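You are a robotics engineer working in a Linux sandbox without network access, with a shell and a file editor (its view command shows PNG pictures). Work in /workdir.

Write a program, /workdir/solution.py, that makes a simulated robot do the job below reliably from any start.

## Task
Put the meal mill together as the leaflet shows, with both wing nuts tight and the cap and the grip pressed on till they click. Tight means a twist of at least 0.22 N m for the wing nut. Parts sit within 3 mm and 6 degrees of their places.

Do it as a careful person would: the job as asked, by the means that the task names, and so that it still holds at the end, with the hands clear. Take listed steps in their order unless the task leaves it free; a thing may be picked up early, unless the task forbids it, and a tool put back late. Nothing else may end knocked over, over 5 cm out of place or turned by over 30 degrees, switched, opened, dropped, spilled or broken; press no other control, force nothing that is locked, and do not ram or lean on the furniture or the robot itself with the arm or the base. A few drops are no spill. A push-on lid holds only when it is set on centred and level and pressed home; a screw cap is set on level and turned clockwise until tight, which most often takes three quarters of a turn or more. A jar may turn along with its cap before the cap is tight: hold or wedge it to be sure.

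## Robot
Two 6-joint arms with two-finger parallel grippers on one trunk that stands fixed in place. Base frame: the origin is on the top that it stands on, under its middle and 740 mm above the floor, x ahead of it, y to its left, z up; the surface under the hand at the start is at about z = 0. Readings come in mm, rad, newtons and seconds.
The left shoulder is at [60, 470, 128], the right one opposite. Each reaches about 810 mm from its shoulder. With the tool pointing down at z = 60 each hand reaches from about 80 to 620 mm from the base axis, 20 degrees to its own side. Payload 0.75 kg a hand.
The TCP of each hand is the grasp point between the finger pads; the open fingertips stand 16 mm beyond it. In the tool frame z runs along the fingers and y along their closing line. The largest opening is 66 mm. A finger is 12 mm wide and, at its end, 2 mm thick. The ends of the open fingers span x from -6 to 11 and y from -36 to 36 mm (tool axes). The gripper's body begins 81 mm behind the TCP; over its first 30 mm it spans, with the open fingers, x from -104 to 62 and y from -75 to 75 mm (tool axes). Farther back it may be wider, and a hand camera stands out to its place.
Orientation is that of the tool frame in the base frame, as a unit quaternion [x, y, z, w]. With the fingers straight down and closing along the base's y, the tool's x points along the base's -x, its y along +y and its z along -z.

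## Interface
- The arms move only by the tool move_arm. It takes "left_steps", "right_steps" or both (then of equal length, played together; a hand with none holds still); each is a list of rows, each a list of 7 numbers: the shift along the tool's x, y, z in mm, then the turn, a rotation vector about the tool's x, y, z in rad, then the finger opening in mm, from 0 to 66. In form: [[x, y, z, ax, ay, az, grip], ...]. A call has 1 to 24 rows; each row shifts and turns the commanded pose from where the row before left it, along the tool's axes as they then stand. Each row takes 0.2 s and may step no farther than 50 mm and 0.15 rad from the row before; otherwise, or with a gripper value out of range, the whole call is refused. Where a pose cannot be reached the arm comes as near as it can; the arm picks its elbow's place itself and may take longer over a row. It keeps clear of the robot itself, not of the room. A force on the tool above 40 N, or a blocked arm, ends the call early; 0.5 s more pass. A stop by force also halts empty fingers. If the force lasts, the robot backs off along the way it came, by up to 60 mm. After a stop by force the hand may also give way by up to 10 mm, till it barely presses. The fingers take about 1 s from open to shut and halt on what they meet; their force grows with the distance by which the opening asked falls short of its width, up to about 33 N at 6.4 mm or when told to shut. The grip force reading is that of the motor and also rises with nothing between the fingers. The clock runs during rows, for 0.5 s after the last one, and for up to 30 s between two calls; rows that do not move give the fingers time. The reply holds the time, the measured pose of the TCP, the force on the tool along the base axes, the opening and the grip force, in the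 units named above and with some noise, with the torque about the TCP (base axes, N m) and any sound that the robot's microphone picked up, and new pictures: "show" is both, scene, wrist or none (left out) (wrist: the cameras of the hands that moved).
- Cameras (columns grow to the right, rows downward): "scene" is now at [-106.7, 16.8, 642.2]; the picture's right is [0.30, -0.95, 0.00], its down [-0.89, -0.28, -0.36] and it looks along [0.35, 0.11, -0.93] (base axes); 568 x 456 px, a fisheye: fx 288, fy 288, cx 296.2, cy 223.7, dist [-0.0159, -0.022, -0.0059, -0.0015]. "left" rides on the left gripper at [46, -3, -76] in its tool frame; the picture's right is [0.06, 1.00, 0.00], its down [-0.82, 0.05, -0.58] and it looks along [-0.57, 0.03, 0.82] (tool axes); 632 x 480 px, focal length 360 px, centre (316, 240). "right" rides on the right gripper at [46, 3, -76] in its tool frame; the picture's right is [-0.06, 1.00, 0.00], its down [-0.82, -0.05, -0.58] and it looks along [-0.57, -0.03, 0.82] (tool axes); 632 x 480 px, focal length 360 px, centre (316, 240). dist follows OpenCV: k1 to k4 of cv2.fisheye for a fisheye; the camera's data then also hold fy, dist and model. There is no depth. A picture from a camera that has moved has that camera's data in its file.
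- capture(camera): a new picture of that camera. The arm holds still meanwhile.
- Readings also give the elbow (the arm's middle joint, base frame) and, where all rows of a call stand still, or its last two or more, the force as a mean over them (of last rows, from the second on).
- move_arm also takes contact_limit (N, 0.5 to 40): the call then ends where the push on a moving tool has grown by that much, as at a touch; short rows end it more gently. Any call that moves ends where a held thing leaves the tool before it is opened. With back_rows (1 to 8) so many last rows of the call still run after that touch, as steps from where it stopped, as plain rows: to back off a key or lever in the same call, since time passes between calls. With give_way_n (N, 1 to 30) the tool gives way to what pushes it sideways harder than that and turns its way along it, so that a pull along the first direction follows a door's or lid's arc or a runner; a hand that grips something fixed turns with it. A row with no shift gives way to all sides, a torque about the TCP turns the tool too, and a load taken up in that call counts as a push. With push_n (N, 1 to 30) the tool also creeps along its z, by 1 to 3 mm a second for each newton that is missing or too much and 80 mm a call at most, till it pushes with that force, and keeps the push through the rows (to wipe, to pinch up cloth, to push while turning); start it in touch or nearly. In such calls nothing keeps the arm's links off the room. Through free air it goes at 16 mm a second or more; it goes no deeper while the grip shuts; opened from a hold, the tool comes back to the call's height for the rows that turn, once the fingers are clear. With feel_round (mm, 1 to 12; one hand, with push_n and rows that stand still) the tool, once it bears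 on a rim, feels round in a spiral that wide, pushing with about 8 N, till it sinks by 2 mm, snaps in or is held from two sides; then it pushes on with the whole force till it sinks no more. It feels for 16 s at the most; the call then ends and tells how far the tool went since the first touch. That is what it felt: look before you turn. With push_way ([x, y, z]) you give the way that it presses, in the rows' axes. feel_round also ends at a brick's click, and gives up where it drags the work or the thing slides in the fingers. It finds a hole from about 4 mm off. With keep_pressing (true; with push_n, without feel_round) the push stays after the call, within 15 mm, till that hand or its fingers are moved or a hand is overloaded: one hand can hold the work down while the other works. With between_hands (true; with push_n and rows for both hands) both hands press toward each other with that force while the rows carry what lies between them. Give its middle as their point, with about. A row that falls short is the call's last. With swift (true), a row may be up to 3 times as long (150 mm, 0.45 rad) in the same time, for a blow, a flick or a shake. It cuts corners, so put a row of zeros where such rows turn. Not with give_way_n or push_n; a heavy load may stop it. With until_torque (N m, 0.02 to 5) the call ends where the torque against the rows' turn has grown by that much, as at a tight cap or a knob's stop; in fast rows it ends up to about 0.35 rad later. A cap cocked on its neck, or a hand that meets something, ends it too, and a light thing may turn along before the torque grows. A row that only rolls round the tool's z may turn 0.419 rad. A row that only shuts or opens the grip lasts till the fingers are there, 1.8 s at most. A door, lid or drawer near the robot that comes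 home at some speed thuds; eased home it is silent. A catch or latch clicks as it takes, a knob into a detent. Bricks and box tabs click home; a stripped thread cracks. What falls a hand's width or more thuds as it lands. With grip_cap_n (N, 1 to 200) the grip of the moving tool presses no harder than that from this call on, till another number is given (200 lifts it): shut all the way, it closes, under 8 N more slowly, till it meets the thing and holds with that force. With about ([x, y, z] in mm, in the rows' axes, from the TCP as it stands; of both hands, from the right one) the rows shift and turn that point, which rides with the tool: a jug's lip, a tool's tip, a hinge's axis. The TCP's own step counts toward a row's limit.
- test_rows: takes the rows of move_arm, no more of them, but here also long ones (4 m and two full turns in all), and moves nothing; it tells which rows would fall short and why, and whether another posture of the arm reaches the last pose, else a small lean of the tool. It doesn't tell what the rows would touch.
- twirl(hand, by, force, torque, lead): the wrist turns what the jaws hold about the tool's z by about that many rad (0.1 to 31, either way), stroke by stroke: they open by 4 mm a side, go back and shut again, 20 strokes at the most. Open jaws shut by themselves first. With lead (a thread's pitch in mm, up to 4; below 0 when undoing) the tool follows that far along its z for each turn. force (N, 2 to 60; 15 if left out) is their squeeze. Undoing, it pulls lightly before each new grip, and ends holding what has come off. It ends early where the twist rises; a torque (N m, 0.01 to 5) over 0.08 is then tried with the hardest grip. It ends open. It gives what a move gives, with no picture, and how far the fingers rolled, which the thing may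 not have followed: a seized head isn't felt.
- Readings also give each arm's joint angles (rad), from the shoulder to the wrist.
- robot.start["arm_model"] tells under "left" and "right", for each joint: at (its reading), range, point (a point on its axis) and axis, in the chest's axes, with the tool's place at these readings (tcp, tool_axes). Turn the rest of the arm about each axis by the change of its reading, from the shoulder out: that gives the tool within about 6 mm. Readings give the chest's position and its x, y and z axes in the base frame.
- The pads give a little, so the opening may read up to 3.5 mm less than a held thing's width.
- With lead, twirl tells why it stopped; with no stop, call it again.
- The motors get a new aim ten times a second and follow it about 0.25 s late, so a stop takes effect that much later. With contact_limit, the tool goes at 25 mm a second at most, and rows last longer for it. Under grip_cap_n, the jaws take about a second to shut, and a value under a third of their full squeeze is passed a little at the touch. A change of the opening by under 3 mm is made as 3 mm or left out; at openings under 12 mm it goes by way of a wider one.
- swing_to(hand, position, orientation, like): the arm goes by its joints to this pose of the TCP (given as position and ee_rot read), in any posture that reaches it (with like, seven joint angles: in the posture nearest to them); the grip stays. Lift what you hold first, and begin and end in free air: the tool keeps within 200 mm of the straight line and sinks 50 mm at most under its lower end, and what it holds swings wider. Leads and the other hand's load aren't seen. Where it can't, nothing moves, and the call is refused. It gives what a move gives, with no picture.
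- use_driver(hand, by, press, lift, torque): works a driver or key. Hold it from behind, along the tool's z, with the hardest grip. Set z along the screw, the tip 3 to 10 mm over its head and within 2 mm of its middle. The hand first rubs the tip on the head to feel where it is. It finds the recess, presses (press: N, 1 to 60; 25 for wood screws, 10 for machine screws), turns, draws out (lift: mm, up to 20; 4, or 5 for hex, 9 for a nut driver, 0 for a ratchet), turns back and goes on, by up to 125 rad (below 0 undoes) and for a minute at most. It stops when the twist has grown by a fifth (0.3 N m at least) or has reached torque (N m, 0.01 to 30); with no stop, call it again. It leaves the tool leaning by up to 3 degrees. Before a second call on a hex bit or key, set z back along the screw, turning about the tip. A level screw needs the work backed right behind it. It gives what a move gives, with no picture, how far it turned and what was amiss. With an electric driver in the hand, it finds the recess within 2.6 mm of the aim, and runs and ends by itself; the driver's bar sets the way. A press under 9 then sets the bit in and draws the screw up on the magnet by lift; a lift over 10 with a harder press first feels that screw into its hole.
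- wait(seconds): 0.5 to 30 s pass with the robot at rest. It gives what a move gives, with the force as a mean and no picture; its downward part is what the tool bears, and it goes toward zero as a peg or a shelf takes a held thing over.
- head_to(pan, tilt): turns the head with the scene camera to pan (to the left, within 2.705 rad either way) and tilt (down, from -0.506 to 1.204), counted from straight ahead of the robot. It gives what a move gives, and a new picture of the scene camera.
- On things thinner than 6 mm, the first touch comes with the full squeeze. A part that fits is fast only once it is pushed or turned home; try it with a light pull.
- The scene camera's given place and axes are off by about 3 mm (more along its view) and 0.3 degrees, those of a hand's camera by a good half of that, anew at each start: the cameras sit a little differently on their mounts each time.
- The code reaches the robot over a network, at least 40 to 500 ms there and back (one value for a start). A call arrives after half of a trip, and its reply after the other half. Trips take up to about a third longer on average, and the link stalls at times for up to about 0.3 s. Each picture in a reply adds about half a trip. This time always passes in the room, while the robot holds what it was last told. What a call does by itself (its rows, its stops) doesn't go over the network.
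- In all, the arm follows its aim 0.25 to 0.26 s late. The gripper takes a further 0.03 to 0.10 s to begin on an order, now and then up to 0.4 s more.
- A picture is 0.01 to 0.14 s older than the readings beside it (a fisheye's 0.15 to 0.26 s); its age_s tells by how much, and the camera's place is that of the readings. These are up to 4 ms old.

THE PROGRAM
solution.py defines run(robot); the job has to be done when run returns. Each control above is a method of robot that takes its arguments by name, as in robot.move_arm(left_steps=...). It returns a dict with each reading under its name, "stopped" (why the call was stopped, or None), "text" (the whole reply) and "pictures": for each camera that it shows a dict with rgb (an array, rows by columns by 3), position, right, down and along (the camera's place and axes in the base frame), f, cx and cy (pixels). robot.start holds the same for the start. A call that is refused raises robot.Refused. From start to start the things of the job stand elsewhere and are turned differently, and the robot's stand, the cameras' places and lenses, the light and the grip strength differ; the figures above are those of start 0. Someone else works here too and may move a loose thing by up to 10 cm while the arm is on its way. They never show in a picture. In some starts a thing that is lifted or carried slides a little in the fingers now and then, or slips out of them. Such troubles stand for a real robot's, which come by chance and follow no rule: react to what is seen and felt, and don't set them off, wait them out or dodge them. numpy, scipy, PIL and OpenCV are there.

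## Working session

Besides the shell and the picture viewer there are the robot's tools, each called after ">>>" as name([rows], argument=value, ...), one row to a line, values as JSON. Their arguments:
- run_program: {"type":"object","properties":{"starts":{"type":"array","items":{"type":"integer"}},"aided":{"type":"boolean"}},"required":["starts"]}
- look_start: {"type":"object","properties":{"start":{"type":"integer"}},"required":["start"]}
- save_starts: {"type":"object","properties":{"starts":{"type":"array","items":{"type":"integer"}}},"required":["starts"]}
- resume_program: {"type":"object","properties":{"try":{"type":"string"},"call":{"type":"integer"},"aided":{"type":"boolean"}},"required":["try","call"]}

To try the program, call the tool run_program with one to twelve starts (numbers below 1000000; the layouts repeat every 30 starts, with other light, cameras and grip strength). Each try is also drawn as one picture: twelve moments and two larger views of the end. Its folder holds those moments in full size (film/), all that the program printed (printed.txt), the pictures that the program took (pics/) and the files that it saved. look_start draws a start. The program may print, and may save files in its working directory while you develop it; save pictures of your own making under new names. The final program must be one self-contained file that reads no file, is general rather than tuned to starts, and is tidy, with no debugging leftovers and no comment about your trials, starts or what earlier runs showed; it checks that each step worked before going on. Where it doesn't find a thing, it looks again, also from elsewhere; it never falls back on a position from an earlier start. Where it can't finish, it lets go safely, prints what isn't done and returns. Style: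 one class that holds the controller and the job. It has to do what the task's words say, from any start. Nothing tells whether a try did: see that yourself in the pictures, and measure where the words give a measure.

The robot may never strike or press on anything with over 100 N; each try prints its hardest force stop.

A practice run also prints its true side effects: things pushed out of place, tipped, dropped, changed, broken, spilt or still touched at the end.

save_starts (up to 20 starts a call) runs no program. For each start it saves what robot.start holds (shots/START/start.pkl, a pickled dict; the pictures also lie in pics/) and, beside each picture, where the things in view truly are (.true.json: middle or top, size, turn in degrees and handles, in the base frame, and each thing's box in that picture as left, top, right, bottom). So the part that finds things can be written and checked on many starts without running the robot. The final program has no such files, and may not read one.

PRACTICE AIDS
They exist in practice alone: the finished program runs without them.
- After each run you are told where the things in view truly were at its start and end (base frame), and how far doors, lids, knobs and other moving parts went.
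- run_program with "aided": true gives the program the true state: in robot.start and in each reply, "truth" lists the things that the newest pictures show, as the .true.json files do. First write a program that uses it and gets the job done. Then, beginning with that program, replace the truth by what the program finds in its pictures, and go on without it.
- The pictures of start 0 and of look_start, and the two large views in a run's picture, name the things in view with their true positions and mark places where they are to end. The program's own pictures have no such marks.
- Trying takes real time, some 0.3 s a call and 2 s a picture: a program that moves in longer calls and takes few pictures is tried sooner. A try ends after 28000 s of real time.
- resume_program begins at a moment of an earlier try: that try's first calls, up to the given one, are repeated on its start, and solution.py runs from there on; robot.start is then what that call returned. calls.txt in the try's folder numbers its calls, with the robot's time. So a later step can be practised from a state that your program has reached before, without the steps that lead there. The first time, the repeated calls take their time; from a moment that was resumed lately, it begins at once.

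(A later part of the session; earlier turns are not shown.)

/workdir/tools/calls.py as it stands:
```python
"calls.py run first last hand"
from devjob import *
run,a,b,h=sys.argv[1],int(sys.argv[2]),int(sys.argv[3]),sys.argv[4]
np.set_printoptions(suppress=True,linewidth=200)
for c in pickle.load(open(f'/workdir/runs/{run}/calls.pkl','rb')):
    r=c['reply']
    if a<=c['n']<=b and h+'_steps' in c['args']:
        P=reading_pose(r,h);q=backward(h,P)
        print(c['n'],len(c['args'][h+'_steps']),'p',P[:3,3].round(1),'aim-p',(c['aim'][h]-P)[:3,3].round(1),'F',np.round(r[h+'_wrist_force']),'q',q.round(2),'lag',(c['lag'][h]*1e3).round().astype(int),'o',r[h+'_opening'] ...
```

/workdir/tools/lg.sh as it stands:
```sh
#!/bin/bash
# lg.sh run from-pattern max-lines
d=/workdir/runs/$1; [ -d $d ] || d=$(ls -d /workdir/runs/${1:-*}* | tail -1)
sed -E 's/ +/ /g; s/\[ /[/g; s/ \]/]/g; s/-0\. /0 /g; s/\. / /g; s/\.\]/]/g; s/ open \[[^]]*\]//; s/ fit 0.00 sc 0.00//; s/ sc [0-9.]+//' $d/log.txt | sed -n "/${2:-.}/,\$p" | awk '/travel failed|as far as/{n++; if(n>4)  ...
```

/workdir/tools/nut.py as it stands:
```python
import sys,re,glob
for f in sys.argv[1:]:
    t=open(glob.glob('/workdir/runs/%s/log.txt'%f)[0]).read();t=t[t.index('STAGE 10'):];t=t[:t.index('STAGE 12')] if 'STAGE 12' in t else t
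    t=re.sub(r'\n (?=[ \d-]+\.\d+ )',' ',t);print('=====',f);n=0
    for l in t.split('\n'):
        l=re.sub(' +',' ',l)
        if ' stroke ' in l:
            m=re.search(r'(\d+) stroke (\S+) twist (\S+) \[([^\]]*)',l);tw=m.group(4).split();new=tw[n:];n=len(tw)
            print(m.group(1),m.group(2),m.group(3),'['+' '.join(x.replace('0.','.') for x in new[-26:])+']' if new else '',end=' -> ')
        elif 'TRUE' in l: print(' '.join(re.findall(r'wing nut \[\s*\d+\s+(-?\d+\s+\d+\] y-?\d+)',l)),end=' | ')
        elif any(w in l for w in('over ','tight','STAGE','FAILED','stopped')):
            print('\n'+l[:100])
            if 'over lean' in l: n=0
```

```bash
cd /workdir && ls; ls tools ex 2>/dev/null; cat tools/plan_test.py; cat tools/harness.py | head -120
```

```text
__pycache__
build
cfg.json
ex
lib0.py
lib1.py
mill_d.pkl
mills.pkl
pics
ramp_out.pkl
runs
shots
solution.py
src
start0
tools
view
vis1.py
ex:
collect.py
nut_exp.py
post.py
pre.py
probe_body.py
raw.py

tools:
__pycache__
build.py
cal1.py
cal2.py
cal3.py
cal4.py
cal5.py
cal6.py
cal7.py
calls.py
camerr.py
chk1.py
chk2.py
ck.py
cmp.py
col.py
crop.py
cstat.py
dev.py
devjob.py
df.py
df2.py
df3.py
df4.py
dimfit.py
ed.py
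find_test.py
fing.py
fmap.py
foot2.py
foot_test.py
fric.py
fric2.py
fshow.py
harness.py
hist.py
insp_test.py
ishow.py
kfit.py
kin_test.py
last.py
leads.py
lg.sh
mill0.py
mill1.py
mill2.py
mill3.py
mill4.py
mock.py
mont.py
nut.py
parts0.py
parts1.py
plan_test.py
ramp.py
ramp2.py
rep.py
shove_test.py
show.py
sight_test.py
stiff.py
t1.py
tab.py
v1.py
from devjob import *
class Fake:
    def __init__(s,r): s.start=r;s.n=0
    def test_rows(s,**k): s.n+=1;return {'text':''}
def pitch_of(g): return round(np.degrees(np.arctan2(-g.pose[2,0],-g.pose[2,2])))
def world(s):
    MM=pickle.load(open('/workdir/mills.pkl','rb'));r=pickle.load(open(f'/workdir/shots/{s}/start.pkl','rb'));a=Assembler(Fake(r))
    for arm in a.arms.values(): arm.joints=arm.rest
    a.floor=0.0;a.mill=Record(name='mill',kind=KINDS['mill'],pose=MM[s],seated=True);a.things=[a.mill,new('tin',MM[s]@shift(268,-490))]
    a.things+=from_truth(truth_things(s));return a
def clear(a,t,out,depth=0):
    m=a.plan(t)
    if m is None:
        b=a.blocker(t,None)
        if b is None or depth>1: out.append('STUCK-'+t.name);return False
        if not clear(a,b,out,depth+1): return False
        return clear(a,t,out,depth+1)
    t.pose=m.goal;out.append('[%s]'%t.name);return True
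if __name__=='__main__':
  for s in map(int,sys.argv[1:]):
    a=world(s);out=[];t00=time.time()
    for t in a.misplaced(): clear(a,t,out)
    for st in STAGES:
        l=[t for t in a.things if t.name==st.name and not t.seated]
        if not l: out.append(st.name+':absent');continue
        t=max(l,key=lambda t:t.pose[1,3]*np.sign(st.seat[1,3]));t0=time.time();txt=st.name[:4]+':'
        for k in range(7):
            m=a.plan(t,st)
            if m is None:
                b=a.blocker(t,st)
                if b is not None and clear(a,b,out): continue
                txt+='NONE';t.pose=a.seat_of(st);break
            txt+='%s%d'%(m.hand[0],pitch_of(m.grip))+('d%d'%m.drop if m.drop>2 else '')+('' if m.final else '>')
            t.pose=a.seat_of(st)@m.goal if m.final else m.goal
            if m.final: break
        if st.name=='shaft': t.pose=a.seat_of(st)@rz(-pi/2)
        t.seated=True
        if os.environ.get('V') or 'NONE' in txt or '>' in txt or time.time()-t0>3: out.append(txt+('(%.0fs)'%(time.time()-t0) if time.time()-t0>3 else ''))
    print(s,a.mill.pose[:2,3].round(),' '.join(out),'%.0fs'%(time.time()-t00),'tests',a.robot.n,flush=True)
import sys,os
os.environ["OMP_NUM_THREADS"]=os.environ["OPENBLAS_NUM_THREADS"]="1"
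sys.path[:0]=['/workdir','/workdir/tools']
from devjob import *
class Dev(Logged,Assembler): pass
def run(robot):
    cfg=json.load(open('/workdir/cfg.json'));first=0
    if cfg.get('raw'): return exec(open('/workdir/'+cfg['raw']).read(),{**globals(),'robot':robot})
    if cfg.get('restore'): a=Dev.__new__(Dev);a.robot=robot
    else: a=Dev(robot)
    a.setup()
    try:
        if cfg.get('restore'):
            a.restore(glob.glob('/workdir/runs/%s*'%cfg['restore'])[0]+'/ck_%s.pkl'%cfg.get('ck',cfg['first']));first=cfg['first']
        else:
            a.tag='prepare';a.prepare();a.check_truth();a.checkpoint('found');a.tag='room';a.make_room()
        if cfg.get('pre'): exec(open('/workdir/'+cfg['pre']).read(),{**globals(),'a':a})
        for i,st in list(enumerate(STAGES))[first:cfg.get('last',99)]:
            if i in cfg.get('skip',()): continue
            a.checkpoint(i);a.tag=st.name;a.say('STAGE',i,st.name);a.robot.limit=a.robot.n+(600 if i in(10,11) else 400)
            try: a.fit_part(st)
            except Exception as e:
                import traceback;a.say('FAILED',i,st.name,e if type(e) is RuntimeError else 'CRASH '+traceback.format_exc()[-1200:])
                if not (cfg.get('go_on') and sum(t.seated for t in a.things)>i+1): break
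        else:
            a.checkpoint(cfg.get('last',99))
            if 'last' not in cfg:
                a.robot.limit=a.robot.n+200;a.tag='square';a.say('STAGE square');a.square_crank();a.say('ALL DONE')
        a.robot.limit=a.robot.n+200
        if cfg.get('post'): exec(open('/workdir/'+cfg['post']).read(),{**globals(),'a':a})
        a.clear_hands()
    except Exception:
        import traceback;a.say('CRASH',traceback.format_exc()[-1200:])
    finally:
        a.checkpoint('end')
```

```bash
cd /workdir && W=170 tools/lg.sh 036_start25 "STAGE 11" 400 | grep -v -E "settled|views|hold moved|wings|stroke" | head -90
```

```text
STAGE 11 wing nut
 897 inspect wing nut d=[-1.4 -2.3 -0.2] r=[0 0 1] fit 0.89 [894, 897]
 plan wing nut right pitch 47 final True moves 1 drop 0 to [0 0 0] 1.2s
 904 pre-grasp d=[-1 0.4 -0.9] r=[0 0 0.4] fit 0.78 [904]
 906 grasp d=[0.1 0.4 -0.2] r=[0 -0.4 0.2] 
 907 bad width 0.0 d=[0 0 0] r=[0 0 0] fit 0.78 
 916 inspect wing nut d=[8.1 22.2 1] r=[7.9 -16.3 -24.7] fit 0.82 [914, 916]
 plan wing nut left pitch -84 final True moves 1 drop 0 to [0 0 0] 1.0s
 921 pre-grasp d=[-0.6 0.6 -0.9] r=[0 0 -0.6] fit 0.80 [921]
 926 grasp d=[0.5 0.3 -2.9] r=[-0.1 -0.2 0] 
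 929 in hand d=[0.4 1.5 -2.4] r=[0 0.2 -0.5] fit 0.85 [929]
 939 sighted d=[1.1 1.1 8.2] r=[-0.1 -0.3 0] fit 0.56 [934, 936, 939]
 944 gate 5/0 short 8.6 d=[0 0.1 3.1] r=[-0.5 -0.5 -0.2] fit 0.91 
 948 gate 5/1 short 8.5 d=[-0.9 -0.4 3] r=[-0.6 -0.9 -0.3] fit 0.91 
 955 sighted d=[-0.8 0.6 1] r=[0.3 -0.4 0.1] fit 0.69 [950, 952, 955]
 960 gate 5/0 short 2.9 d=[-0.7 -0.4 -2.6] r=[-0.4 -0.3 0] fit 0.93 
 964 gate 5/1 short 2.9 d=[-0.7 -0.3 -2.6] r=[-0.5 -0.4 -0] fit 0.93 
 971 sighted d=[-3.8 -0.3 5.2] r=[-1.2 -0.1 -0.9] fit 0.47 [966, 968, 971]
 979 sighted d=[2.4 -0.9 2.6] r=[0 -0.4 -0.1] fit 0.66 [974, 976, 979]
 987 gate 5/0 short 8.3 d=[-0.2 0.1 2.8] r=[-0.4 -0.6 0] fit 0.93 
 991 gate 5/1 short 8.2 d=[1.3 0.4 2.7] r=[-0.8 -0.9 0.3] fit 0.95 
 998 sighted d=[-1.7 2.3 4.1] r=[-0.6 -0.8 0] fit 0.60 [993, 995, 998]
 1007 sighted d=[4.1 -1.6 2.6] r=[-0.2 0 -0] fit 0.49 [1001, 1004, 1007]
 1016 sighted d=[1.4 -1.4 -2.8] r=[0.6 -1 0.2] fit 0.65 [1009, 1012, 1016]
 1021 gate 5/0 short 5.7 d=[0.1 -0.5 0.2] r=[-0.6 -0.5 0.1] fit 0.88 
 1024 gate 5/1 short 6.3 d=[-0.2 -1 0.8] r=[-0.9 -0.1 -0] fit 0.89 
 TRUE mill shaft [290 20 150] y-100 t0 ; wing nut [290 94 206] y160 t0 ; wing nut [283 -52 241] y59 t1
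 PUT AWAY
 1033 set down d=[-0.1 -0.4 -0.9] r=[0 -0.2 0.2] fit 0.89 [1031]
 1042 inspect wing nut d=[-0.1 1.3 -0.2] r=[1.6 -180 0] fit 0.77 [1039, 1042]
 plan wing nut left pitch 50 final True moves 1 drop 0 to [0 0 0] 0.7s
 1047 pre-grasp d=[0.5 -0.1 -1.2] r=[0 0 -0.4] fit 0.81 [1047]
 1052 grasp d=[-0.3 -0.5 -2] r=[-0.3 0.2 -0.2] 
 1055 in hand d=[-0.3 -0.9 -1] r=[-1.4 -0.9 -0] fit 0.91 [1055]
 1064 sighted d=[1.2 0.4 5] r=[-0.2 0 -0.6] fit 0.66 [1060, 1062, 1064]
 1070 gate 5/0 short 5.1 d=[0.3 -1.7 -0.4] r=[-0.7 -1.3 -0.5] fit 0.91 
 1073 gate 5/1 short 1.8 d=[-1 -8.1 -3.7] r=[-1.7 0.4 2.8] fit 0.77 
 1080 let go d=[-0.5 0 -2.5] r=[0.3 0.5 -3.4] fit 0.83 [1077, 1080]
 TRUE mill shaft [290 20 150] y-100 t0 ; wing nut [290 94 206] y160 t0 ; wing nut [290 -54 213] y72 t0
 1089 over lean 0 miss 0.6 d=[-0.1 0.6 -0.7] r=[0 0 -0.3] [1085]
 TRUE wing nut [290 94 206] y160 t0 ; wing nut [290 -54 212] y-49 t0
 TRUE wing nut [290 94 206] y160 t0 ; wing nut [290 -54 212] y-94 t0
 TRUE wing nut [290 94 206] y160 t0 ; wing nut [290 -54 212] y136 t0
 TRUE wing nut [290 94 206] y160 t0 ; wing nut [290 -54 211] y-45 t0
 TRUE wing nut [290 94 206] y160 t0 ; wing nut [290 -54 210] y130 t0
 TRUE wing nut [290 94 206] y160 t0 ; wing nut [290 -54 210] y-50 t0
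 TRUE wing nut [290 94 206] y160 t0 ; wing nut [290 -54 209] y133 t0
 TRUE wing nut [290 94 206] y160 t0 ; wing nut [290 -54 209] y-45 t0
 TRUE wing nut [290 94 206] y160 t0 ; wing nut [290 -54 208] y134 t0
 TRUE wing nut [290 94 206] y160 t0 ; wing nut [290 -54 207] y-45 t0
 TRUE wing nut [290 94 206] y160 t0 ; wing nut [290 -54 207] y134 t0
 TRUE wing nut [290 94 206] y160 t0 ; wing nut [290 -54 206] y-45 t0
 TRUE wing nut [290 94 206] y160 t0 ; wing nut [290 -54 205] y135 t0
 [1208 move_arm] stopped in row 24 (right hand): the torque grew by the amount asked; the commanded pose is now the measured one 
 TRUE wing nut [290 94 206] y160 t0 ; wing nut [290 -54 205] y78 t0
 [1240 move_arm] stopped in row 13 (right hand): the torque grew by the amount asked; the commanded pose is now the measured one 
 0.22 0.21 0.23 0.27 0.23 0.34 0.33 0.35 0.31 0.29 0.28 0.37 0.31 0.38 0.35] turns 7.36 d=[8.4 -28.4 1.1] r=[-4.7 1.3 -2.3] 
 TRUE wing nut [290 94 206] y160 t0 ; wing nut [290 -54 205] y83 t0
 0.22 0.21 0.23 0.27 0.23 0.34 0.33 0.35 0.31 0.29 0.28 0.37 0.31 0.38 0.35] turns 7.86 d=[7.1 -10.8 0.7] r=[-1.5 0.4 -1.3] 
 TRUE wing nut [290 94 206] y160 t0 ; wing nut [290 -54 205] y83 t0
 0.22 0.21 0.23 0.27 0.23 0.34 0.33 0.35 0.31 0.29 0.28 0.37 0.31 0.38 0.35] turns 8.35 d=[0.4 -2.6 -1.5] r=[-0.7 0.2 -0.2] 
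 TRUE wing nut [290 94 206] y160 t0 ; wing nut [290 -54 205] y133 t0
 [1287 move_arm] stopped in row 12 (right hand): the torque grew by the amount asked; the commanded pose is now the measured one 
 0.22 0.21 0.23 0.27 0.23 0.34 0.33 0.35 0.31 0.29 0.28 0.37 0.31 0.38 0.35 0 0.28 0.39 0.41 0.41 0.43 0.48 0.46 0.53] turns 8.62 d=[1.4 -2.5 -1.8] r=[-0.6 0.1 -0.2] 
 TRUE wing nut [290 94 206] y160 t0 ; wing nut [290 -54 205] y40 t0
 1301 nut -2.6 over its bottom d=[0 0 -0] r=[0 0 -0] fit 0.88 [1301]
 TRUE bridge [291 20 190] y90 t0 ; wing nut [290 94 206] y160 t0 ; wing nut [290 -54 205] y40 t0
 tight True most inf
 1309 over lean 0 miss 0.7 d=[0.6 -0.4 0] r=[0 0.1 0.1] [1306]
 [1313 move_arm] stopped in row 23 (left hand): the torque grew by the amount asked; the commanded pose is now the measured one 
 [1319 move_arm] stopped in row 1 (left hand): the held thing left the tool; the commanded pose is now the measured one 
 [1338 move_arm] stopped in row 15 (left hand): the torque grew by the amount asked; the commanded pose is now the measured one 
 [1342 move_arm] stopped in row 3 (left hand): the held thing left the tool; the commanded pose is now the measured one 
 TRUE wing nut [290 94 206] y40 t0 ; wing nut [290 -54 205] y40 t0
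 1346 nut -1.7 over its bottom d=[0 0 0] r=[0 0 -0] fit 0.87 [1346]
 TRUE bridge [291 20 190] y90 t0 ; wing nut [290 94 206] y40 t0 ; wing nut [290 -54 205] y40 t0
 tight True most inf
CHECKPOINT 12 call 1346 real 3597 (robot 2995) clock 3308
STAGE 12 setting ring
 1355 inspect setting ring d=[-0.3 0.4 -0.1] r=[0 0 -1.9] fit 0.92 [1352, 1355]
 plan setting ring right pitch -43 final True moves 1 drop 0 to [0 0 0] 2.9s
 1360 pre-grasp d=[0.2 -0.5 -1] r=[0 0 -0.3] fit 0.87 [1360]
 1362 grasp d=[-0.5 -0.6 -0.2] r=[-0.1 0.1 -0.1] 
 1365 in hand d=[1.1 -0.3 -1.5] r=[-0.5 0.3 0.1] fit 0.73 [1365]
 1376 sighted d=[1.4 0 8.2] r=[1.9 -0.4 3.4] fit 0.69 [1371, 1373, 1376]
 1385 sighted d=[-1.3 0 4.3] r=[-0.1 -0.3 -1.2] fit 0.59 [1380, 1382, 1385]
 1390 gate 41/0 short 1.4 d=[1.3 -0.6 -7.6] r=[0.2 -0.1 -0.3] fit 0.85 
 1398 gate 11/0 short 1.6 d=[0.8 -0.6 -9.9] r=[0.3 -0.1 0.1] fit 0.87 
 1404 let go d=[0.3 -0.5 -1] r=[-0.2 -0.1 1.2] fit 0.79 [1401, 1404]
 TRUE mill shaft [290 20 150] y-100 t0 ; setting ring [291 19 214] y104 t0
```

```bash
cd /workdir && for s in 26 11 19 22 23 25 27 1 2; do echo "== $s"; python tools/nut.py 036_start$s 2>&1 | tail -12 | cut -c1-230; done | head -150
```

```text
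== 26
94 206] y-8 -54 205] y16 | 
 tight True most inf

 1097 over lean 0 miss 0.7 d=[ 0.5 0.5 -0.3] r=[0. 0.4 0. ] fit 0.00 sc 0.00 open [49.8, 65.4] [1094

 [1101 move_arm] stopped in row 19 (left hand): the torque grew by the amount asked; the commanded p

 [1126 move_arm] stopped in row 12 (left hand): the torque grew by the amount asked; the commanded p
1129 -0.83..1.72 0.52 [.17 .29 .26 .34 .37 .33 .35 .33 .31 .32 .35 .34 .37 .38 .33 .38 .37 .4 .39 .4 .46 .39 .43 .02 .36 .52] -> 94 205] y-102 -54 205] y16 | 
 1134 nut -0.1 over its bottom d=[ 0. -0. -0.] r=[-0. -0. 0.] fit 0.82 sc 0.71 open [65.7, 65.4] [11
94 205] y-102 -54 205] y16 | 
 tight True most inf
== 11
-104 205] y20 44 206] y69 | 
 tight True most inf

 1062 over lean 2 miss 0.6 d=[-0.5 0.1 -1.3] r=[ 0.3 0. -0.1] fit 0.00 sc 0.00 open [50.2, 65.7] [10

 [1066 move_arm] stopped in row 15 (left hand): the torque grew by the amount asked; the commanded p

 [1091 move_arm] stopped in row 12 (left hand): the torque grew by the amount asked; the commanded p
1094 -2.24..0.07 0.53 [.19 .21 .23 .23 .25 .23 .21 .27 .3 .25 .25 .28 .3 .29 .3 .28 .28 .26 .33 .32 .36 .31 .29 -.01 .19 .53] -> -104 205] y20 44 205] y-10 | 
 1099 nut -2.0 over its bottom d=[0. 0. 0.] r=[ 0. -0. 0.] fit 0.81 sc 0.71 open [66.1, 65.7] [1099]
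-104 205] y20 44 205] y-10 | 
 tight True most inf
== 19

 1236 over lean 0 miss 0.7 d=[ 0.7 -0. -0.1] r=[-0. -0.2 -0.2] fit 0.00 sc 0.00 open [46.7, 49.7] [1

 [1240 move_arm] stopped in row 21 (right hand): the torque grew by the amount asked; the commanded 

 [1265 move_arm] stopped in row 10 (right hand): the torque grew by the amount asked; the commanded 
1268 -0.57..1.89 0.69 [.17 .21 .27 .31 .32 .33 .33 .31 .3 .33 .37 .34 .33 .36 .34 .34 .41 .42 .4 .38 .39 .39 .38 -.01 .36 .69] -> 
 [1269 move_arm] stopped in row 3 (right hand): the held thing left the tool; the commanded pose is 
-56 205] y-7 -204 205] y-10 | 
 1273 nut -2.7 over its bottom d=[ 0. -0. 0.] r=[-0. -0. -0.] fit 0.86 sc 0.73 open [46.7, 65.6] [12
-56 205] y-7 -204 205] y-10 | 
 tight True most inf
== 22

 905 over lean 0 miss 0.4 d=[0.1 0.4 0.3] r=[ 0.2 -0.2 0. ] fit 0.00 sc 0.00 open [50.0, 65.5] [903]

 [909 move_arm] stopped in row 15 (left hand): the torque grew by the amount asked; the commanded po

 [934 move_arm] stopped in row 13 (left hand): the torque grew by the amount asked; the commanded po
937 -2.13..0.21 0.58 [.16 .2 .25 .24 .26 .27 .23 .28 .26 .28 .3 .28 .27 .28 .28 .3 .27 .36 .34 .34 .33 .35 .36 -.01 .47 .58] -> 
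 [938 move_arm] stopped in row 3 (left hand): the held thing left the tool; the commanded pose is no
244 205] y-2 96 205] y14 | 
 942 nut -1.2 over its bottom d=[ 0. 0. -0.] r=[-0. 0. -0.] fit 0.81 sc 0.69 open [65.9, 65.5] [942]
244 205] y-2 96 205] y14 | 
 tight True most inf
== 23

 1052 over lean 4 miss 0.8 d=[ 0.6 -0.5 -1. ] r=[ 0.1 -0.1 -0.3] fit 0.00 sc 0.00 open [49.9, 65.5] 

 [1056 move_arm] stopped in row 17 (left hand): the torque grew by the amount asked; the commanded p

 [1081 move_arm] stopped in row 16 (left hand): the torque grew by the amount asked; the commanded p
1083 -2.24..0.45 0.52 [-. .19 .26 .27 .31 .3 .27 .31 .3 .31 .31 .31 .36 .36 .35 .37 .34 .39 .34 .39 .41 .41 .4 .35 .14 .52] -> 
 [1084 move_arm] stopped in row 3 (left hand): the held thing left the tool; the commanded pose is n
-104 205] y39 44 205] y-34 | 
 1088 nut -1.4 over its bottom d=[ 0. -0. 0.] r=[-0. -0. 0.] fit 0.82 sc 0.70 open [66.0, 65.5] [108
-104 205] y39 44 205] y-34 | 
 tight True most inf
== 25

 [1313 move_arm] stopped in row 23 (left hand): the torque grew by the amount asked; the commanded p

 [1319 move_arm] stopped in row 1 (left hand): the held thing left the tool; the commanded pose is n

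 [1338 move_arm] stopped in row 15 (left hand): the torque grew by the amount asked; the commanded p
1341 -0.72..2.20 0.50 [.14 .16 .27 .29 .04 .1 .08 .07 .1 .09 .08 .07 .04 .1 .09 .1 .15 .22 .32 .35 .4 .38 .34 .02 .28 .5] -> 
 [1342 move_arm] stopped in row 3 (left hand): the held thing left the tool; the commanded pose is n
94 206] y40 -54 205] y40 | 
 1346 nut -1.7 over its bottom d=[0. 0. 0.] r=[-0. 0. -0.] fit 0.87 sc 0.76 open [65.6, 65.6] [1346]
94 206] y40 -54 205] y40 | 
 tight True most inf
== 27

 1106 over lean 0 miss 0.6 d=[-0.2 0.6 -1.1] r=[ 0.4 0. -0.2] fit 0.00 sc 0.00 open [49.8, 65.5] [11

 [1110 move_arm] stopped in row 14 (left hand): the torque grew by the amount asked; the commanded p

 [1135 move_arm] stopped in row 13 (left hand): the torque grew by the amount asked; the commanded p

 [1136 move_arm] stopped in row 1 (left hand): the held thing left the tool; the commanded pose is n
1150 -2.15..0.45 0.62 [.29 .29 .35 .26 .28 .29 .3 .34 .3 .3 .34 .07 .07 .06 .05 .05 .07 .11 .1 .08 .04 .06 .04 .05 .16 .62] -> -54 205] y3 94 205] y-37 | 
 1155 nut -2.3 over its bottom d=[0. 0. 0.] r=[-0. -0. 0.] fit 0.83 sc 0.71 open [65.9, 65.5] [1155]
-54 205] y3 94 205] y-37 | 
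 tight True most inf
== 1

 1330 over lean 0 miss 0.5 d=[0.1 0.4 0.4] r=[-0.1 -0.1 0.3] fit 0.00 sc 0.00 open [49.9, 66.0] [132

 [1334 move_arm] stopped in row 14 (left hand): the torque grew by the amount asked; the commanded p

 [1359 move_arm] stopped in row 11 (left hand): the torque grew by the amount asked; the commanded p
1362 -0.60..1.53 0.59 [.1 .07 .06 .12 .09 .09 .08 .08 .1 .12 .06 .08 .1 .08 .08 .09 .08 .06 .12 .24 .35 .36 .34 .11 .41 .59] -> 
 [1363 move_arm] stopped in row 3 (left hand): the held thing left the tool; the commanded pose is n
144 205] y92 -4 205] y-2 | 
 1367 nut -1.1 over its bottom d=[-0. 0. 0.] r=[-0. -0. -0.] fit 0.86 sc 0.75 open [66.0, 66.0] [136
144 205] y92 -4 205] y-2 | 
 tight True most inf
== 2
-104 205] y15 44 206] y69 | 
 tight True most inf

 1224 over lean 4 miss 0.5 d=[ 0.5 -0.1 -1. ] r=[-0.2 0.1 0.2] fit 0.00 sc 0.00 open [49.9, 65.9] [1

 [1228 move_arm] stopped in row 14 (left hand): the torque grew by the amount asked; the commanded p

 [1253 move_arm] stopped in row 17 (left hand): the torque grew by the amount asked; the commanded p
1256 -2.22..0.33 0.51 [.22 .28 .23 .27 .29 .3 .27 .27 .26 .29 .27 .31 .28 .35 .36 .29 .3 .32 .41 .37 .35 .44 .39 .05 .26 .51] -> -104 205] y15 44 205] y-22 | 
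 1261 nut -1.3 over its bottom d=[ 0. 0. -0.] r=[ 0. -0. -0.] fit 0.76 sc 0.68 open [65.6, 65.9] [12
-104 205] y15 44 205] y-22 | 
 tight True most inf
```

```bash
cd /workdir && ls runs/036_start25 | head -30; cat tools/nut.py; grep -n "stroke" runs/036_start25/log.txt | tail -8 | cut -c1-330
```

```text
calls.pkl
calls.txt
ck_0.pkl
ck_1.pkl
ck_10.pkl
ck_11.pkl
ck_12.pkl
ck_13.pkl
ck_14.pkl
ck_15.pkl
ck_2.pkl
ck_3.pkl
ck_4.pkl
ck_5.pkl
ck_6.pkl
ck_7.pkl
ck_8.pkl
ck_9.pkl
ck_99.pkl
ck_end.pkl
ck_found.pkl
film
film.png
log.txt
pics
printed.txt
solution.py
v
import sys,re,glob
for f in sys.argv[1:]:
    t=open(glob.glob('/workdir/runs/%s/log.txt'%f)[0]).read();t=t[t.index('STAGE 10'):];t=t[:t.index('STAGE 12')] if 'STAGE 12' in t else t
    t=re.sub(r'\n (?=[ \d-]+\.\d+ )',' ',t);print('=====',f);n=0
    for l in t.split('\n'):
        l=re.sub(' +',' ',l)
        if ' stroke ' in l:
            m=re.search(r'(\d+) stroke (\S+) twist (\S+) \[([^\]]*)',l);tw=m.group(4).split();new=tw[n:];n=len(tw)
            print(m.group(1),m.group(2),m.group(3),'['+' '.join(x.replace('0.','.') for x in new[-26:])+']' if new else '',end=' -> ')
        elif 'TRUE' in l: print(' '.join(re.findall(r'wing nut \[\s*\d+\s+(-?\d+\s+\d+\] y-?\d+)',l)),end=' | ')
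        elif any(w in l for w in('over ','tight','STAGE','FAILED','stopped')):
            print('\n'+l[:100])
            if 'over lean' in l: n=0
432:  1191 stroke -1.33..2.70 twist 0.12 [] turns 5.85 d=[-1.  -0.5 -0.2] r=[ 0.2 -0.   0.1] fit 0.00 sc 0.00 open [46.8, 22.0] 
435:  1200 stroke -1.34..2.71 twist 0.13 [] turns 6.35 d=[-0.7 -0.7 -0.7] r=[0.1 0.1 0. ] fit 0.00 sc 0.00 open [46.8, 22.0] 
439:  1233 stroke -1.34..2.69 twist 0.04 [-0.05  0.08  0.05  0.05  0.05  0.1   0.08  0.06  0.06  0.09  0.09  0.04  0.1   0.06  0.1   0.04  0.05  0.04  0.12  0.08  0.05  0.08  0.06  0.07] turns 6.85 d=[ 18.3 -17.7   0.9] r=[-1.6 -0.6 -2.6] fit 0.00 sc 0.00 open [46.8, 21.6] 
443:  1265 stroke -0.41..2.68 twist 0.39 [-0.05  0.08  0.05  0.05  0.05  0.1   0.08  0.06  0.06  0.09  0.09  0.04  0.1   0.06  0.1   0.04  0.05  0.04  0.12  0.08  0.05  0.08  0.06  0.07 -0.08  0.07  0.16  0.1   0.15  0.15  0.17  0.18  0.19
447:  1272 stroke -0.47..2.69 twist 0.09 [-0.05  0.08  0.05  0.05  0.05  0.1   0.08  0.06  0.06  0.09  0.09  0.04  0.1   0.06  0.1   0.04  0.05  0.04  0.12  0.08  0.05  0.08  0.06  0.07 -0.08  0.07  0.16  0.1   0.15  0.15  0.17  0.18  0.19
451:  1279 stroke -0.46..2.69 twist 0.11 [-0.05  0.08  0.05  0.05  0.05  0.1   0.08  0.06  0.06  0.09  0.09  0.04  0.1   0.06  0.1   0.04  0.05  0.04  0.12  0.08  0.05  0.08  0.06  0.07 -0.08  0.07  0.16  0.1   0.15  0.15  0.17  0.18  0.19
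456:  1296 stroke -1.30..1.26 twist 0.53 [-0.05  0.08  0.05  0.05  0.05  0.1   0.08  0.06  0.06  0.09  0.09  0.04  0.1   0.06  0.1   0.04  0.05  0.04  0.12  0.08  0.05  0.08  0.06  0.07 -0.08  0.07  0.16  0.1   0.15  0.15  0.17  0.18  0.19
469:  1341 stroke -0.72..2.20 twist 0.50 [-0.06  0.14  0.16  0.27  0.29  0.04  0.1   0.08  0.07  0.1   0.09  0.08  0.07  0.04  0.1   0.09  0.1   0.15  0.22  0.32  0.35  0.4   0.38  0.34  0.02  0.28  0.5 ] turns 6.12 d=[-2.6  0.4 -0.3] r=[ 0.3  0.2 -0.3] fit 0.00 sc 0.00 open [22.4, 65.6] 
```

```bash
cd /workdir && W=170 tools/lg.sh 036_start1 "STAGE 10" 400 | grep -v -E "settled|views|hold moved|wings|stroke|TRUE wing nut|^ 0\.|^ -0" | head -120
```

```text
STAGE 10 wing nut
 657 inspect wing nut d=[0.5 -1.2 -0.1] r=[0 0 1] fit 0.74 [655, 657]
 plan wing nut left pitch -84 final True moves 1 drop 0 to [0 0 0] 0.3s
 661 pre-grasp d=[-0.9 1 -0.9] r=[0 0 -1.2] fit 0.73 [661]
 663 grasp d=[-0.2 0.3 -0.6] r=[0 0.3 0.3] 
 666 in hand d=[-0.8 -0.9 -1.7] r=[-0.7 0.5 1.2] fit 0.88 [666]
 676 sighted d=[0.6 0.8 6] r=[0 0 0.4] fit 0.66 [671, 674, 676]
 681 gate 5/0 short 6.6 d=[-0.3 0 1.1] r=[-0.4 -0.8 -0] fit 0.87 
 684 gate 5/1 short 6.7 d=[-0.7 -0.8 1.2] r=[-0.2 -0.5 -0.4] fit 0.84 
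 690 sighted d=[-1.8 1.8 2.6] r=[0.4 -0.3 -0.8] fit 0.61 [686, 688, 690]
 695 gate 5/0 short 4.6 d=[-0.3 -1.3 -0.9] r=[-0.2 -0.9 -0.4] fit 0.88 
 699 gate 5/1 short 4.7 d=[-0.2 -1.1 -0.8] r=[-0.4 -1.1 -0.8] fit 0.88 
 705 sighted d=[-0.3 -1.1 2] r=[0.1 -1.1 -0.8] fit 0.64 [701, 703, 705]
 711 gate 5/0 short 4.3 d=[0.3 -0.5 -1.2] r=[-0.1 -1.5 0] fit 0.85 
 715 gate 5/1 short 4.7 d=[0.4 -1.2 -0.8] r=[-0.1 -1.2 -0.3] fit 0.85 
 721 sighted d=[-0.2 -1.5 2.4] r=[0.2 -1.3 -0.5] fit 0.65 [717, 719, 721]
 726 gate 5/0 short 4.6 d=[-0.4 -0.6 -0.9] r=[-0.4 -1.1 -0.1] fit 0.88 
 730 gate 5/1 short 4.5 d=[-0.7 -1.3 -1] r=[-0.2 -0.9 -0.3] fit 0.87 
 TRUE mill shaft [340 70 150] y0 t0 ; wing nut [335 141 243] y90 t0
 PUT AWAY
 739 set down d=[-1.1 1 -0.8] r=[0 0.4 0.2] fit 0.88 [737]
 747 inspect wing nut d=[2.4 0.1 0.9] r=[-141 -79.7 0] fit 0.73 [745, 747]
 plan wing nut left pitch -84 final True moves 1 drop 0 to [0 0 0] 0.9s
 751 pre-grasp d=[-0.6 -0.5 -0] r=[0 0 0.9] fit 0.68 [751]
 756 grasp d=[-0.7 1.3 -4] r=[0.1 0 0.6] 
 759 in hand d=[-1.8 0.3 -2.8] r=[-0.7 0.6 -0.9] fit 0.90 [759]
 769 sighted d=[0.7 -1.8 7.3] r=[-0.2 -0.8 -0.5] fit 0.54 [764, 767, 769]
 774 gate 5/0 short 7.5 d=[-0.2 -1 2] r=[-0.3 -1 -0.4] fit 0.88 
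 778 gate 5/1 short 7.5 d=[-0.6 -0.4 2] r=[-0.1 -1 -0.6] fit 0.89 
 784 sighted d=[-2.5 0.9 2.2] r=[0.3 -0.7 -1] fit 0.69 [780, 782, 784]
 790 gate 5/0 short 5.2 d=[-0.5 -0.8 -0.3] r=[-0.4 -1.4 -0.4] fit 0.90 
 793 gate 5/1 short 0.2 d=[0.6 0.8 -5.3] r=[-0.2 -0.4 -0.1] fit 0.88 
 798 let go d=[0 -0.1 -1.9] r=[0.2 0.1 -0.1] fit 0.78 [796, 798]
 TRUE mill shaft [340 70 150] y0 t0 ; wing nut [340 144 213] y89 t0
 808 over lean 0 miss 0.8 d=[0.3 0.7 -0.2] r=[-0.2 0 0.2] [802]
 917 nut -1.9 over its bottom d=[0 0 -0] r=[0 0 0] fit 0.87 [917]
 TRUE bridge [341 71 190] y-90 t0 ; wing nut [340 144 206] y164 t0
 tight True most 36.12831551628262
CHECKPOINT 11 call 917 real 2264 (robot 1789) clock 2250
STAGE 11 wing nut
 923 inspect wing nut d=[-1.4 2.1 -0.1] r=[0 0 0.4] fit 0.70 [920, 923]
 plan wing nut left pitch 84 final True moves 1 drop 0 to [0 0 0] 0.9s
 927 pre-grasp d=[0.3 -0.6 -0.2] r=[0 0 -0.3] fit 0.70 [927]
 929 grasp d=[-0.2 0.6 0.4] r=[-0.2 0 -0.1] 
 932 in hand d=[0.3 -0.3 -2] r=[-0.1 0.1 0.4] fit 0.86 [932]
 942 sighted d=[1.2 0.8 5.5] r=[0.6 -0.3 0.3] fit 0.44 [938, 940, 942]
 951 sighted d=[-5.2 -1.1 -3.5] r=[0.7 3.8 0.6] fit 0.45 [947, 949, 951]
 959 sighted d=[3.5 0.9 6.9] r=[0 -3.6 -2.4] fit 0.42 [955, 957, 959]
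 964 gate 5/0 short 10.3 d=[0.2 -0.5 4.8] r=[-0.3 -1.1 -0.1] fit 0.75 
 968 gate 5/1 short 10.5 d=[-2 -2.3 5] r=[-0.5 -0.8 -0.7] fit 0.81 
 974 sighted d=[-8.7 -1.1 1.2] r=[-0.5 -1.2 -0.8] fit 0.59 [970, 972, 974]
 984 sighted d=[3.6 -0.6 7.7] r=[0.1 0.3 -0.8] fit 0.43 [980, 982, 984]
 990 sighted d=[1.5 -0.1 0.4] r=[0.3 0.2 0.3] fit 0.35 [986, 988, 990]
 994 gate 5/0 short 10.2 d=[0.1 -1 4.7] r=[-0.3 -1.1 -0.3] fit 0.81 
 998 gate 5/1 short 10.1 d=[-1.1 -1.2 4.6] r=[-0.6 -0.9 -0.5] fit 0.82 
 1004 sighted d=[-7.4 -0.7 0.6] r=[-0.4 -1.5 -1.3] fit 0.54 [1000, 1002, 1004]
 1013 sighted d=[3 -1 6.9] r=[-0.4 0.2 0.1] fit 0.46 [1009, 1011, 1013]
 1021 gate 5/0 short 10.7 d=[-0.1 0 5.2] r=[-0.3 -1 0.1] fit 0.75 
 1025 gate 5/1 short 10.4 d=[-2.1 -0.6 4.9] r=[-0.4 -0.7 -0.1] fit 0.76 
 1031 sighted d=[-5.9 -1 -2.2] r=[0.2 -1.6 0.5] fit 0.46 [1027, 1029, 1031]
 1038 sighted d=[5.3 0 5.6] r=[0.4 1.1 0.5] fit 0.34 [1034, 1036, 1038]
 1047 sighted d=[-3.4 0.2 0.9] r=[0.7 0.7 -0.7] fit 0.39 [1043, 1045, 1047]
 1052 gate 5/0 short 9.7 d=[0.1 -0.1 4.2] r=[-0.3 -1.2 -0.1] fit 0.78 
 1056 gate 5/1 short 10.0 d=[-0.8 -1.4 4.5] r=[-0.6 -1 -0.2] fit 0.78 
 TRUE mill shaft [340 70 150] y0 t0 ; wing nut [340 144 206] y164 t0 ; wing nut [335 -5 237] y75 t1
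 PUT AWAY
 1065 set down d=[-0.7 -3.4 1] r=[-0.4 0.1 0.1] fit 0.77 [1063]
 1073 inspect wing nut d=[1.2 -10.4 4.2] r=[29 11.4 1.3] fit 0.82 [1070, 1073]
 plan wing nut NONE 0.5s
 SHOVE wing nut [204 147 7] [169 127 7]
 1084 inspect wing nut d=[16 -4.4 -0.7] r=[-0.3 0.3 -7.3] fit 0.86 [1081, 1084]
 plan wing nut NONE 1.0s
 SHOVE wing nut [184 122 6] [144 116 6]
 1095 inspect wing nut d=[7.4 0.2 -1.7] r=[-6 -8 -35.3] fit 0.55 [1092, 1095]
 plan wing nut NONE 0.8s
 SHOVE wing nut [147 115 5] [121 146 5]
 1105 inspect wing nut d=[-10.5 -8.2 -1.6] r=[-24.3 -13.9 49.4] fit 0.74 [1103, 1105]
 plan wing nut left pitch 50 final True moves 1 drop 0 to [0 0 0] 0.5s
 1109 pre-grasp d=[0.1 -0.2 -0.8] r=[0 0 0.6] fit 0.63 [1109]
 1114 grasp d=[-0.7 3.2 -2] r=[-1.2 -0.5 0.1] 
 1117 in hand d=[-0.1 1.4 -2.1] r=[0.3 0.3 0.1] fit 0.87 [1117]
 1128 sighted d=[-3.2 1.4 2.6] r=[-0.5 0.9 -0.9] fit 0.42 [1122, 1125, 1128]
 1140 sighted d=[-0.1 -2.1 -0.8] r=[1.8 -0.7 -0.3] fit 0.35 [1134, 1137, 1140]
 1152 sighted d=[-1.7 1.8 -1.4] r=[-1.3 0.6 -0.2] fit 0.43 [1146, 1149, 1152]
 1159 gate 5/0 short -1.2 d=[0.6 0.5 -6.7] r=[0 -0.3 0.1] fit 0.93 
 1165 let go d=[0.8 -0.2 -0.1] r=[0.5 0.4 2] fit 0.55 [1162, 1165]
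 1170 let go d=[0.7 0 -1.2] r=[0.5 0.3 1.4] fit 0.49 [1166, 1168, 1170]
 TRUE mill shaft [340 70 150] y0 t0 ; wing nut [340 144 206] y164 t0 ; wing nut [340 -4 213] y74 t0
 1179 over lean 12 miss 0.5 d=[0.1 -0.5 -0.9] r=[0.2 0.1 0] [1176]
 [1273 move_arm] stopped in row 7 (right hand): the held thing left the tool; the commanded pose is now the measured one 
 [1299 move_arm] stopped in row 15 (right hand): the torque grew by the amount asked; the commanded pose is now the measured one 
 [1317 move_arm] stopped in row 3 (right hand): the held thing left the tool; the commanded pose is now the measured one 
 1321 nut -1.4 over its bottom d=[0 0 -0] r=[0 0 0] fit 0.80 [1321]
 TRUE bridge [340 71 190] y-90 t0 ; wing nut [340 144 206] y164 t0 ; wing nut [340 -4 205] y-2 t0
 tight True most inf
 1330 over lean 0 miss 0.5 d=[0.1 0.4 0.4] r=[-0.1 -0.1 0.3] [1326]
 [1334 move_arm] stopped in row 14 (left hand): the torque grew by the amount asked; the commanded pose is now the measured one 
 [1359 move_arm] stopped in row 11 (left hand): the torque grew by the amount asked; the commanded pose is now the measured one 
 [1363 move_arm] stopped in row 3 (left hand): the held thing left the tool; the commanded pose is now the measured one 
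 1367 nut -1.1 over its bottom d=[0 0 0] r=[0 0 -0] fit 0.86 [1367]
 TRUE bridge [341 71 190] y-90 t0 ; wing nut [340 144 205] y92 t0 ; wing nut [340 -4 205] y-2 t0
 tight True most inf
CHECKPOINT 12 call 1367 real 3948 (robot 2982) clock 3662
STAGE 12 setting ring
 1373 inspect setting ring d=[-2.9 0.4 -0.2] r=[0 0 0.5] fit 0.82 [1371, 1373]
 plan setting ring left pitch -40 final True moves 1 drop 0 to [0 0 -0] 1.1s
 1380 pre-grasp d=[2 -0.3 -1] r=[0 0 -0] fit 0.39 [1380]
 1382 grasp d=[-0.7 0.2 0] r=[0 -0.3 -0] 
 1385 in hand d=[0.7 -1.9 -0.9] r=[0.6 0.8 0.3] fit 0.66 [1385]
 1396 sighted d=[1.3 1 7.4] r=[-0.8 -1.3 -1.8] fit 0.63 [1391, 1393, 1396]
 1402 gate 41/0 short 1.3 d=[1.5 0.4 -7.7] r=[-0.3 0 0.2] fit 0.82 
 1409 gate 11/0 short 1.5 d=[1.6 1.3 -10] r=[-0.3 -0.1 0.5] fit 0.78 
 1414 let go d=[0.9 0.8 -1.3] r=[1.1 -0.5 2.8] fit 0.79 [1412, 1414]
 TRUE mill shaft [341 71 150] y1 t1 ; setting ring [342 72 214] y-23 t0
CHECKPOINT 13 call 1414 real 4055 (robot 3075) clock 3778
STAGE 13 crank
 1421 inspect crank d=[-108.1 -33.1 -0.1] r=[-0.1 0 -179.2] fit 0.63 [1418, 1421]
 plan crank left pitch 24 final True moves 1 drop 0 to [0 0 0] 0.3s
 1426 pre-grasp d=[0.7 1.1 0.3] r=[0.1 0 -0.2] fit 0.79 [1426]
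 1428 grasp d=[-0.1 -0.6 0.4] r=[0.1 -0.2 -0.3] 
```

```bash
cd /workdir && python tools/calls.py 036_start1 956 976 left | cut -c1-260; python tools/calls.py 036_start1 688 699 left | cut -c1-260; cat tools/show.py | head -30
```

```text
960 9 p [313.8 -16.3 233.8] aim-p [-2.1 -0.6 13.8] F [ 1. -1.  3.] q [ 1.43  0.38  1.66 -1.7   1.15  2.03] lag [  4 -18  -8  -9  -1  -5] o 37.0 
961 7 p [313.  -16.5 233.8] aim-p [-4.2 -1.4  6.4] F [ 1. -1.  3.] q [ 1.43  0.38  1.66 -1.7   1.14  2.05] lag [  5 -19  -5  -9  -1   3] o 37.0 
962 2 p [312.7 -16.5 233.6] aim-p [-4.7 -1.3  5.9] F [0. 1. 5.] q [ 1.43  0.38  1.66 -1.71  1.15  2.05] lag [  6 -18  -5  -8   2  -1] o 37.0 
963 2 p [312.5 -16.7 233.3] aim-p [-4.7 -1.   2. ] F [0. 0. 7.] q [ 1.43  0.38  1.67 -1.72  1.16  2.06] lag [  6 -18  -5  -8   2  -1] o 37.0 
965 24 p [310.5 -18.2 233.8] aim-p [-2.8  0.4 -2.9] F [ 1. -3.  2.] q [ 1.43  0.38  1.66 -1.71  1.15  2.05] lag [  6 -18  -5  -8   2  -1] o 37.0 
966 1 p [310.5 -18.2 233.7] aim-p [-1.2  0.6  7.4] F [ 1. -2.  4.] q [ 1.43  0.38  1.66 -1.71  1.15  2.05] lag [  6 -18  -5  -8   2  -1] o 37.0 
967 2 p [310.3 -18.1 233.6] aim-p [-1.1  0.4  4.2] F [ 0. -1.  7.] q [ 1.43  0.38  1.67 -1.72  1.15  2.06] lag [  6 -18  -5  -8   2  -1] o 37.0 
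969 3 p [309.7 -17.6 236.3] aim-p [-0.5  0.4 -5.4] F [-0.  2. -4.] q [ 1.43  0.37  1.67 -1.72  1.14  2.04] lag [  6 -18  -5  -8   2  -1] o 37.0 
975 8 p [317.9 -16.7 241.5] aim-p [-11.2  -1.6  19.1] F [ 1. -3.  2.] q [ 1.42  0.37  1.64 -1.68  1.13  2.  ] lag [  6 -18  -5  -8   2  -1] o 37.0 
976 7 p [317.8 -17.  241.4] aim-p [-4.  -1.5  6.4] F [ 1. -2.  2.] q [ 1.41  0.37  1.64 -1.68  1.12  2.01] lag [  5 -16  -7 -10   1   2] o 37.0 
691 7 p [317.2 126.2 233.6] aim-p [-3.8  1.2 16.9] F [ 0. -0.  2.] q [ 1.4   0.12  2.06 -1.64  1.36 -0.97] lag [  7 -17  -3  -5   6   2] o 37.0 
692 2 p [316.7 126.7 230.3] aim-p [-3.1 -0.9  7.7] F [ 1. -2.  2.] q [ 1.4   0.12  2.07 -1.65  1.36 -0.97] lag [  6 -20   0  -8   2   0] o 37.0 
693 2 p [316.7 125.5 228.7] aim-p [-2.9  0.4  5.2] F [-0. -0.  6.] q [ 1.4   0.13  2.08 -1.66  1.36 -0.95] lag [  6 -20   0  -8   2   0] o 37.0 
694 2 p [316.7 125.2 228.5] aim-p [-3.   0.6  1.4] F [ 1. -1.  7.] q [ 1.4   0.13  2.08 -1.67  1.36 -0.94] lag [  6 -20   0  -8   2   0] o 37.0 
696 24 p [317.  125.3 228.7] aim-p [-3.3  0.3 -2.8] F [-0.  2.  1.] q [ 1.4   0.13  2.08 -1.67  1.36 -0.95] lag [  6 -20   0  -8   2   0] o 37.0 
697 1 p [316.9 125.4 228.7] aim-p [-2.4  0.7  6.6] F [ 1. -1.  1.] q [ 1.4   0.13  2.08 -1.66  1.36 -0.95] lag [  6 -20   0  -8   2   0] o 37.0 
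698 2 p [316.7 125.5 228.5] aim-p [-2.2  0.6  6.9] F [ 0. -0.  8.] q [ 1.4   0.13  2.09 -1.68  1.36 -0.93] lag [  6 -20   0  -8   2   0] o 37.0 
"show.py run scale crop name n n n ... : overlays of the believed poses"
from devjob import *
run,s,crop,name=sys.argv[1],float(sys.argv[2]),int(sys.argv[3]),sys.argv[4];ims=[];lab=[]
for a in sys.argv[5:]:
    v=load_view(run,int(a.rstrip('bn')));L=v.before if a.endswith('b') else v.after
    if a.endswith('b'): v.pose=v.pose0
    T=[Record(name=n,kind=KINDS[n],pose=p) for n,p,_ in L if hasattr(KINDS[n],'mesh')]
    c=[t for t in T if t.name==name]
    c.sort(key=lambda t:norm(placed(inv(v.pose),middle_of(t))[:2]));T=c+[t for t in T if t.name!=name]
    at=placed(c[0].pose,(0,0,0) if name=='shaft' and a.endswith('x') else c[0].kind.middle) if c else None
    ims.append(draw(v,T,s,crop or None,at=at,dots=not a.endswith('n')));lab.append(f'{a} {v.camera} {v.tag}')
mont(ims,'/workdir/view/a.png',min(len(ims),max(1,1900//ims[0].shape[1])),1,lab)
```

```bash
cd /workdir && export OMP_NUM_THREADS=1 OPENBLAS_NUM_THREADS=1 && python tools/show.py 036_start1 1 0 "wing nut" 964 970 972 974 701 703 && echo ok
```

```text
Traceback (most recent call last):
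  File "/workdir/tools/show.py", line 5, in <module>
    v=load_view(run,int(a.rstrip('bn')));L=v.before if a.endswith('b') else v.after
  File "/workdir/tools/devjob.py", line 123, in load_view
    v=Record(**pickle.load(open(f'{run}/v/{n:04d}.pkl','rb')));v.rgb=cv2.imdecode(v.png,1)
                           ~~~~^^^^^^^^^^^^^^^^^^^^^^^^^^^^^
FileNotFoundError: [Errno 2] No such file or directory: '/workdir/runs/036_start11/v/0964.pkl'
```

```bash
cd /workdir && sed -n 115,130p tools/devjob.py; ls runs | tail -12
```

```text
    def checkpoint(self,name):
        self.flush();d={k:v for k,v in vars(self).items() if k not in('robot','views','out','pending','reply','t0','found')}
        save(dict(state=d,n=self.robot.n),f'ck_{name}.pkl');pickle.dump(self.robot.log,open('calls.pkl','wb'))
        self.say('CHECKPOINT',name,'call',self.robot.n,'real %.0f (robot %.0f) clock %.0f'%(time.time()-self.t0,self.robot.spent,self.reply['clock']))
    def restore(self,f):
        D=load(f);self.floor=0.0;vars(self).update(D['state']);self.robot.n=D['n'];self.reply=self.robot.start
def load_view(run,n):
    if not os.path.isdir(run): run=glob.glob(f'/workdir/runs/{run}*')[0]
    v=Record(**pickle.load(open(f'{run}/v/{n:04d}.pkl','rb')));v.rgb=cv2.imdecode(v.png,1)
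    v.image=cv2.GaussianBlur(100*v.rgb.astype(np.uint16),(0,0),0.7);v.clear=np.ones(v.image.shape[:2],np.uint8)
    if v.table.max()<300: v.table=v.table*100
    for s in v.screens: v.clear*=1-silhouette(v,s)
    v.edges=edge_map(v.image)*v.clear[...,None];v.colours=colour_maps(v.image,v.clear,v.table);return v
035_start23
035_start26
036_start1
036_start11
036_start19
036_start2
036_start22
036_start23
036_start25
036_start26
036_start27
036_start29
```

```bash
cd /workdir && export OMP_NUM_THREADS=1 OPENBLAS_NUM_THREADS=1 && python tools/show.py /workdir/runs/036_start1 1 0 "wing nut" 964 970 972 974 701 703 && echo ok
```

```text
ok
```

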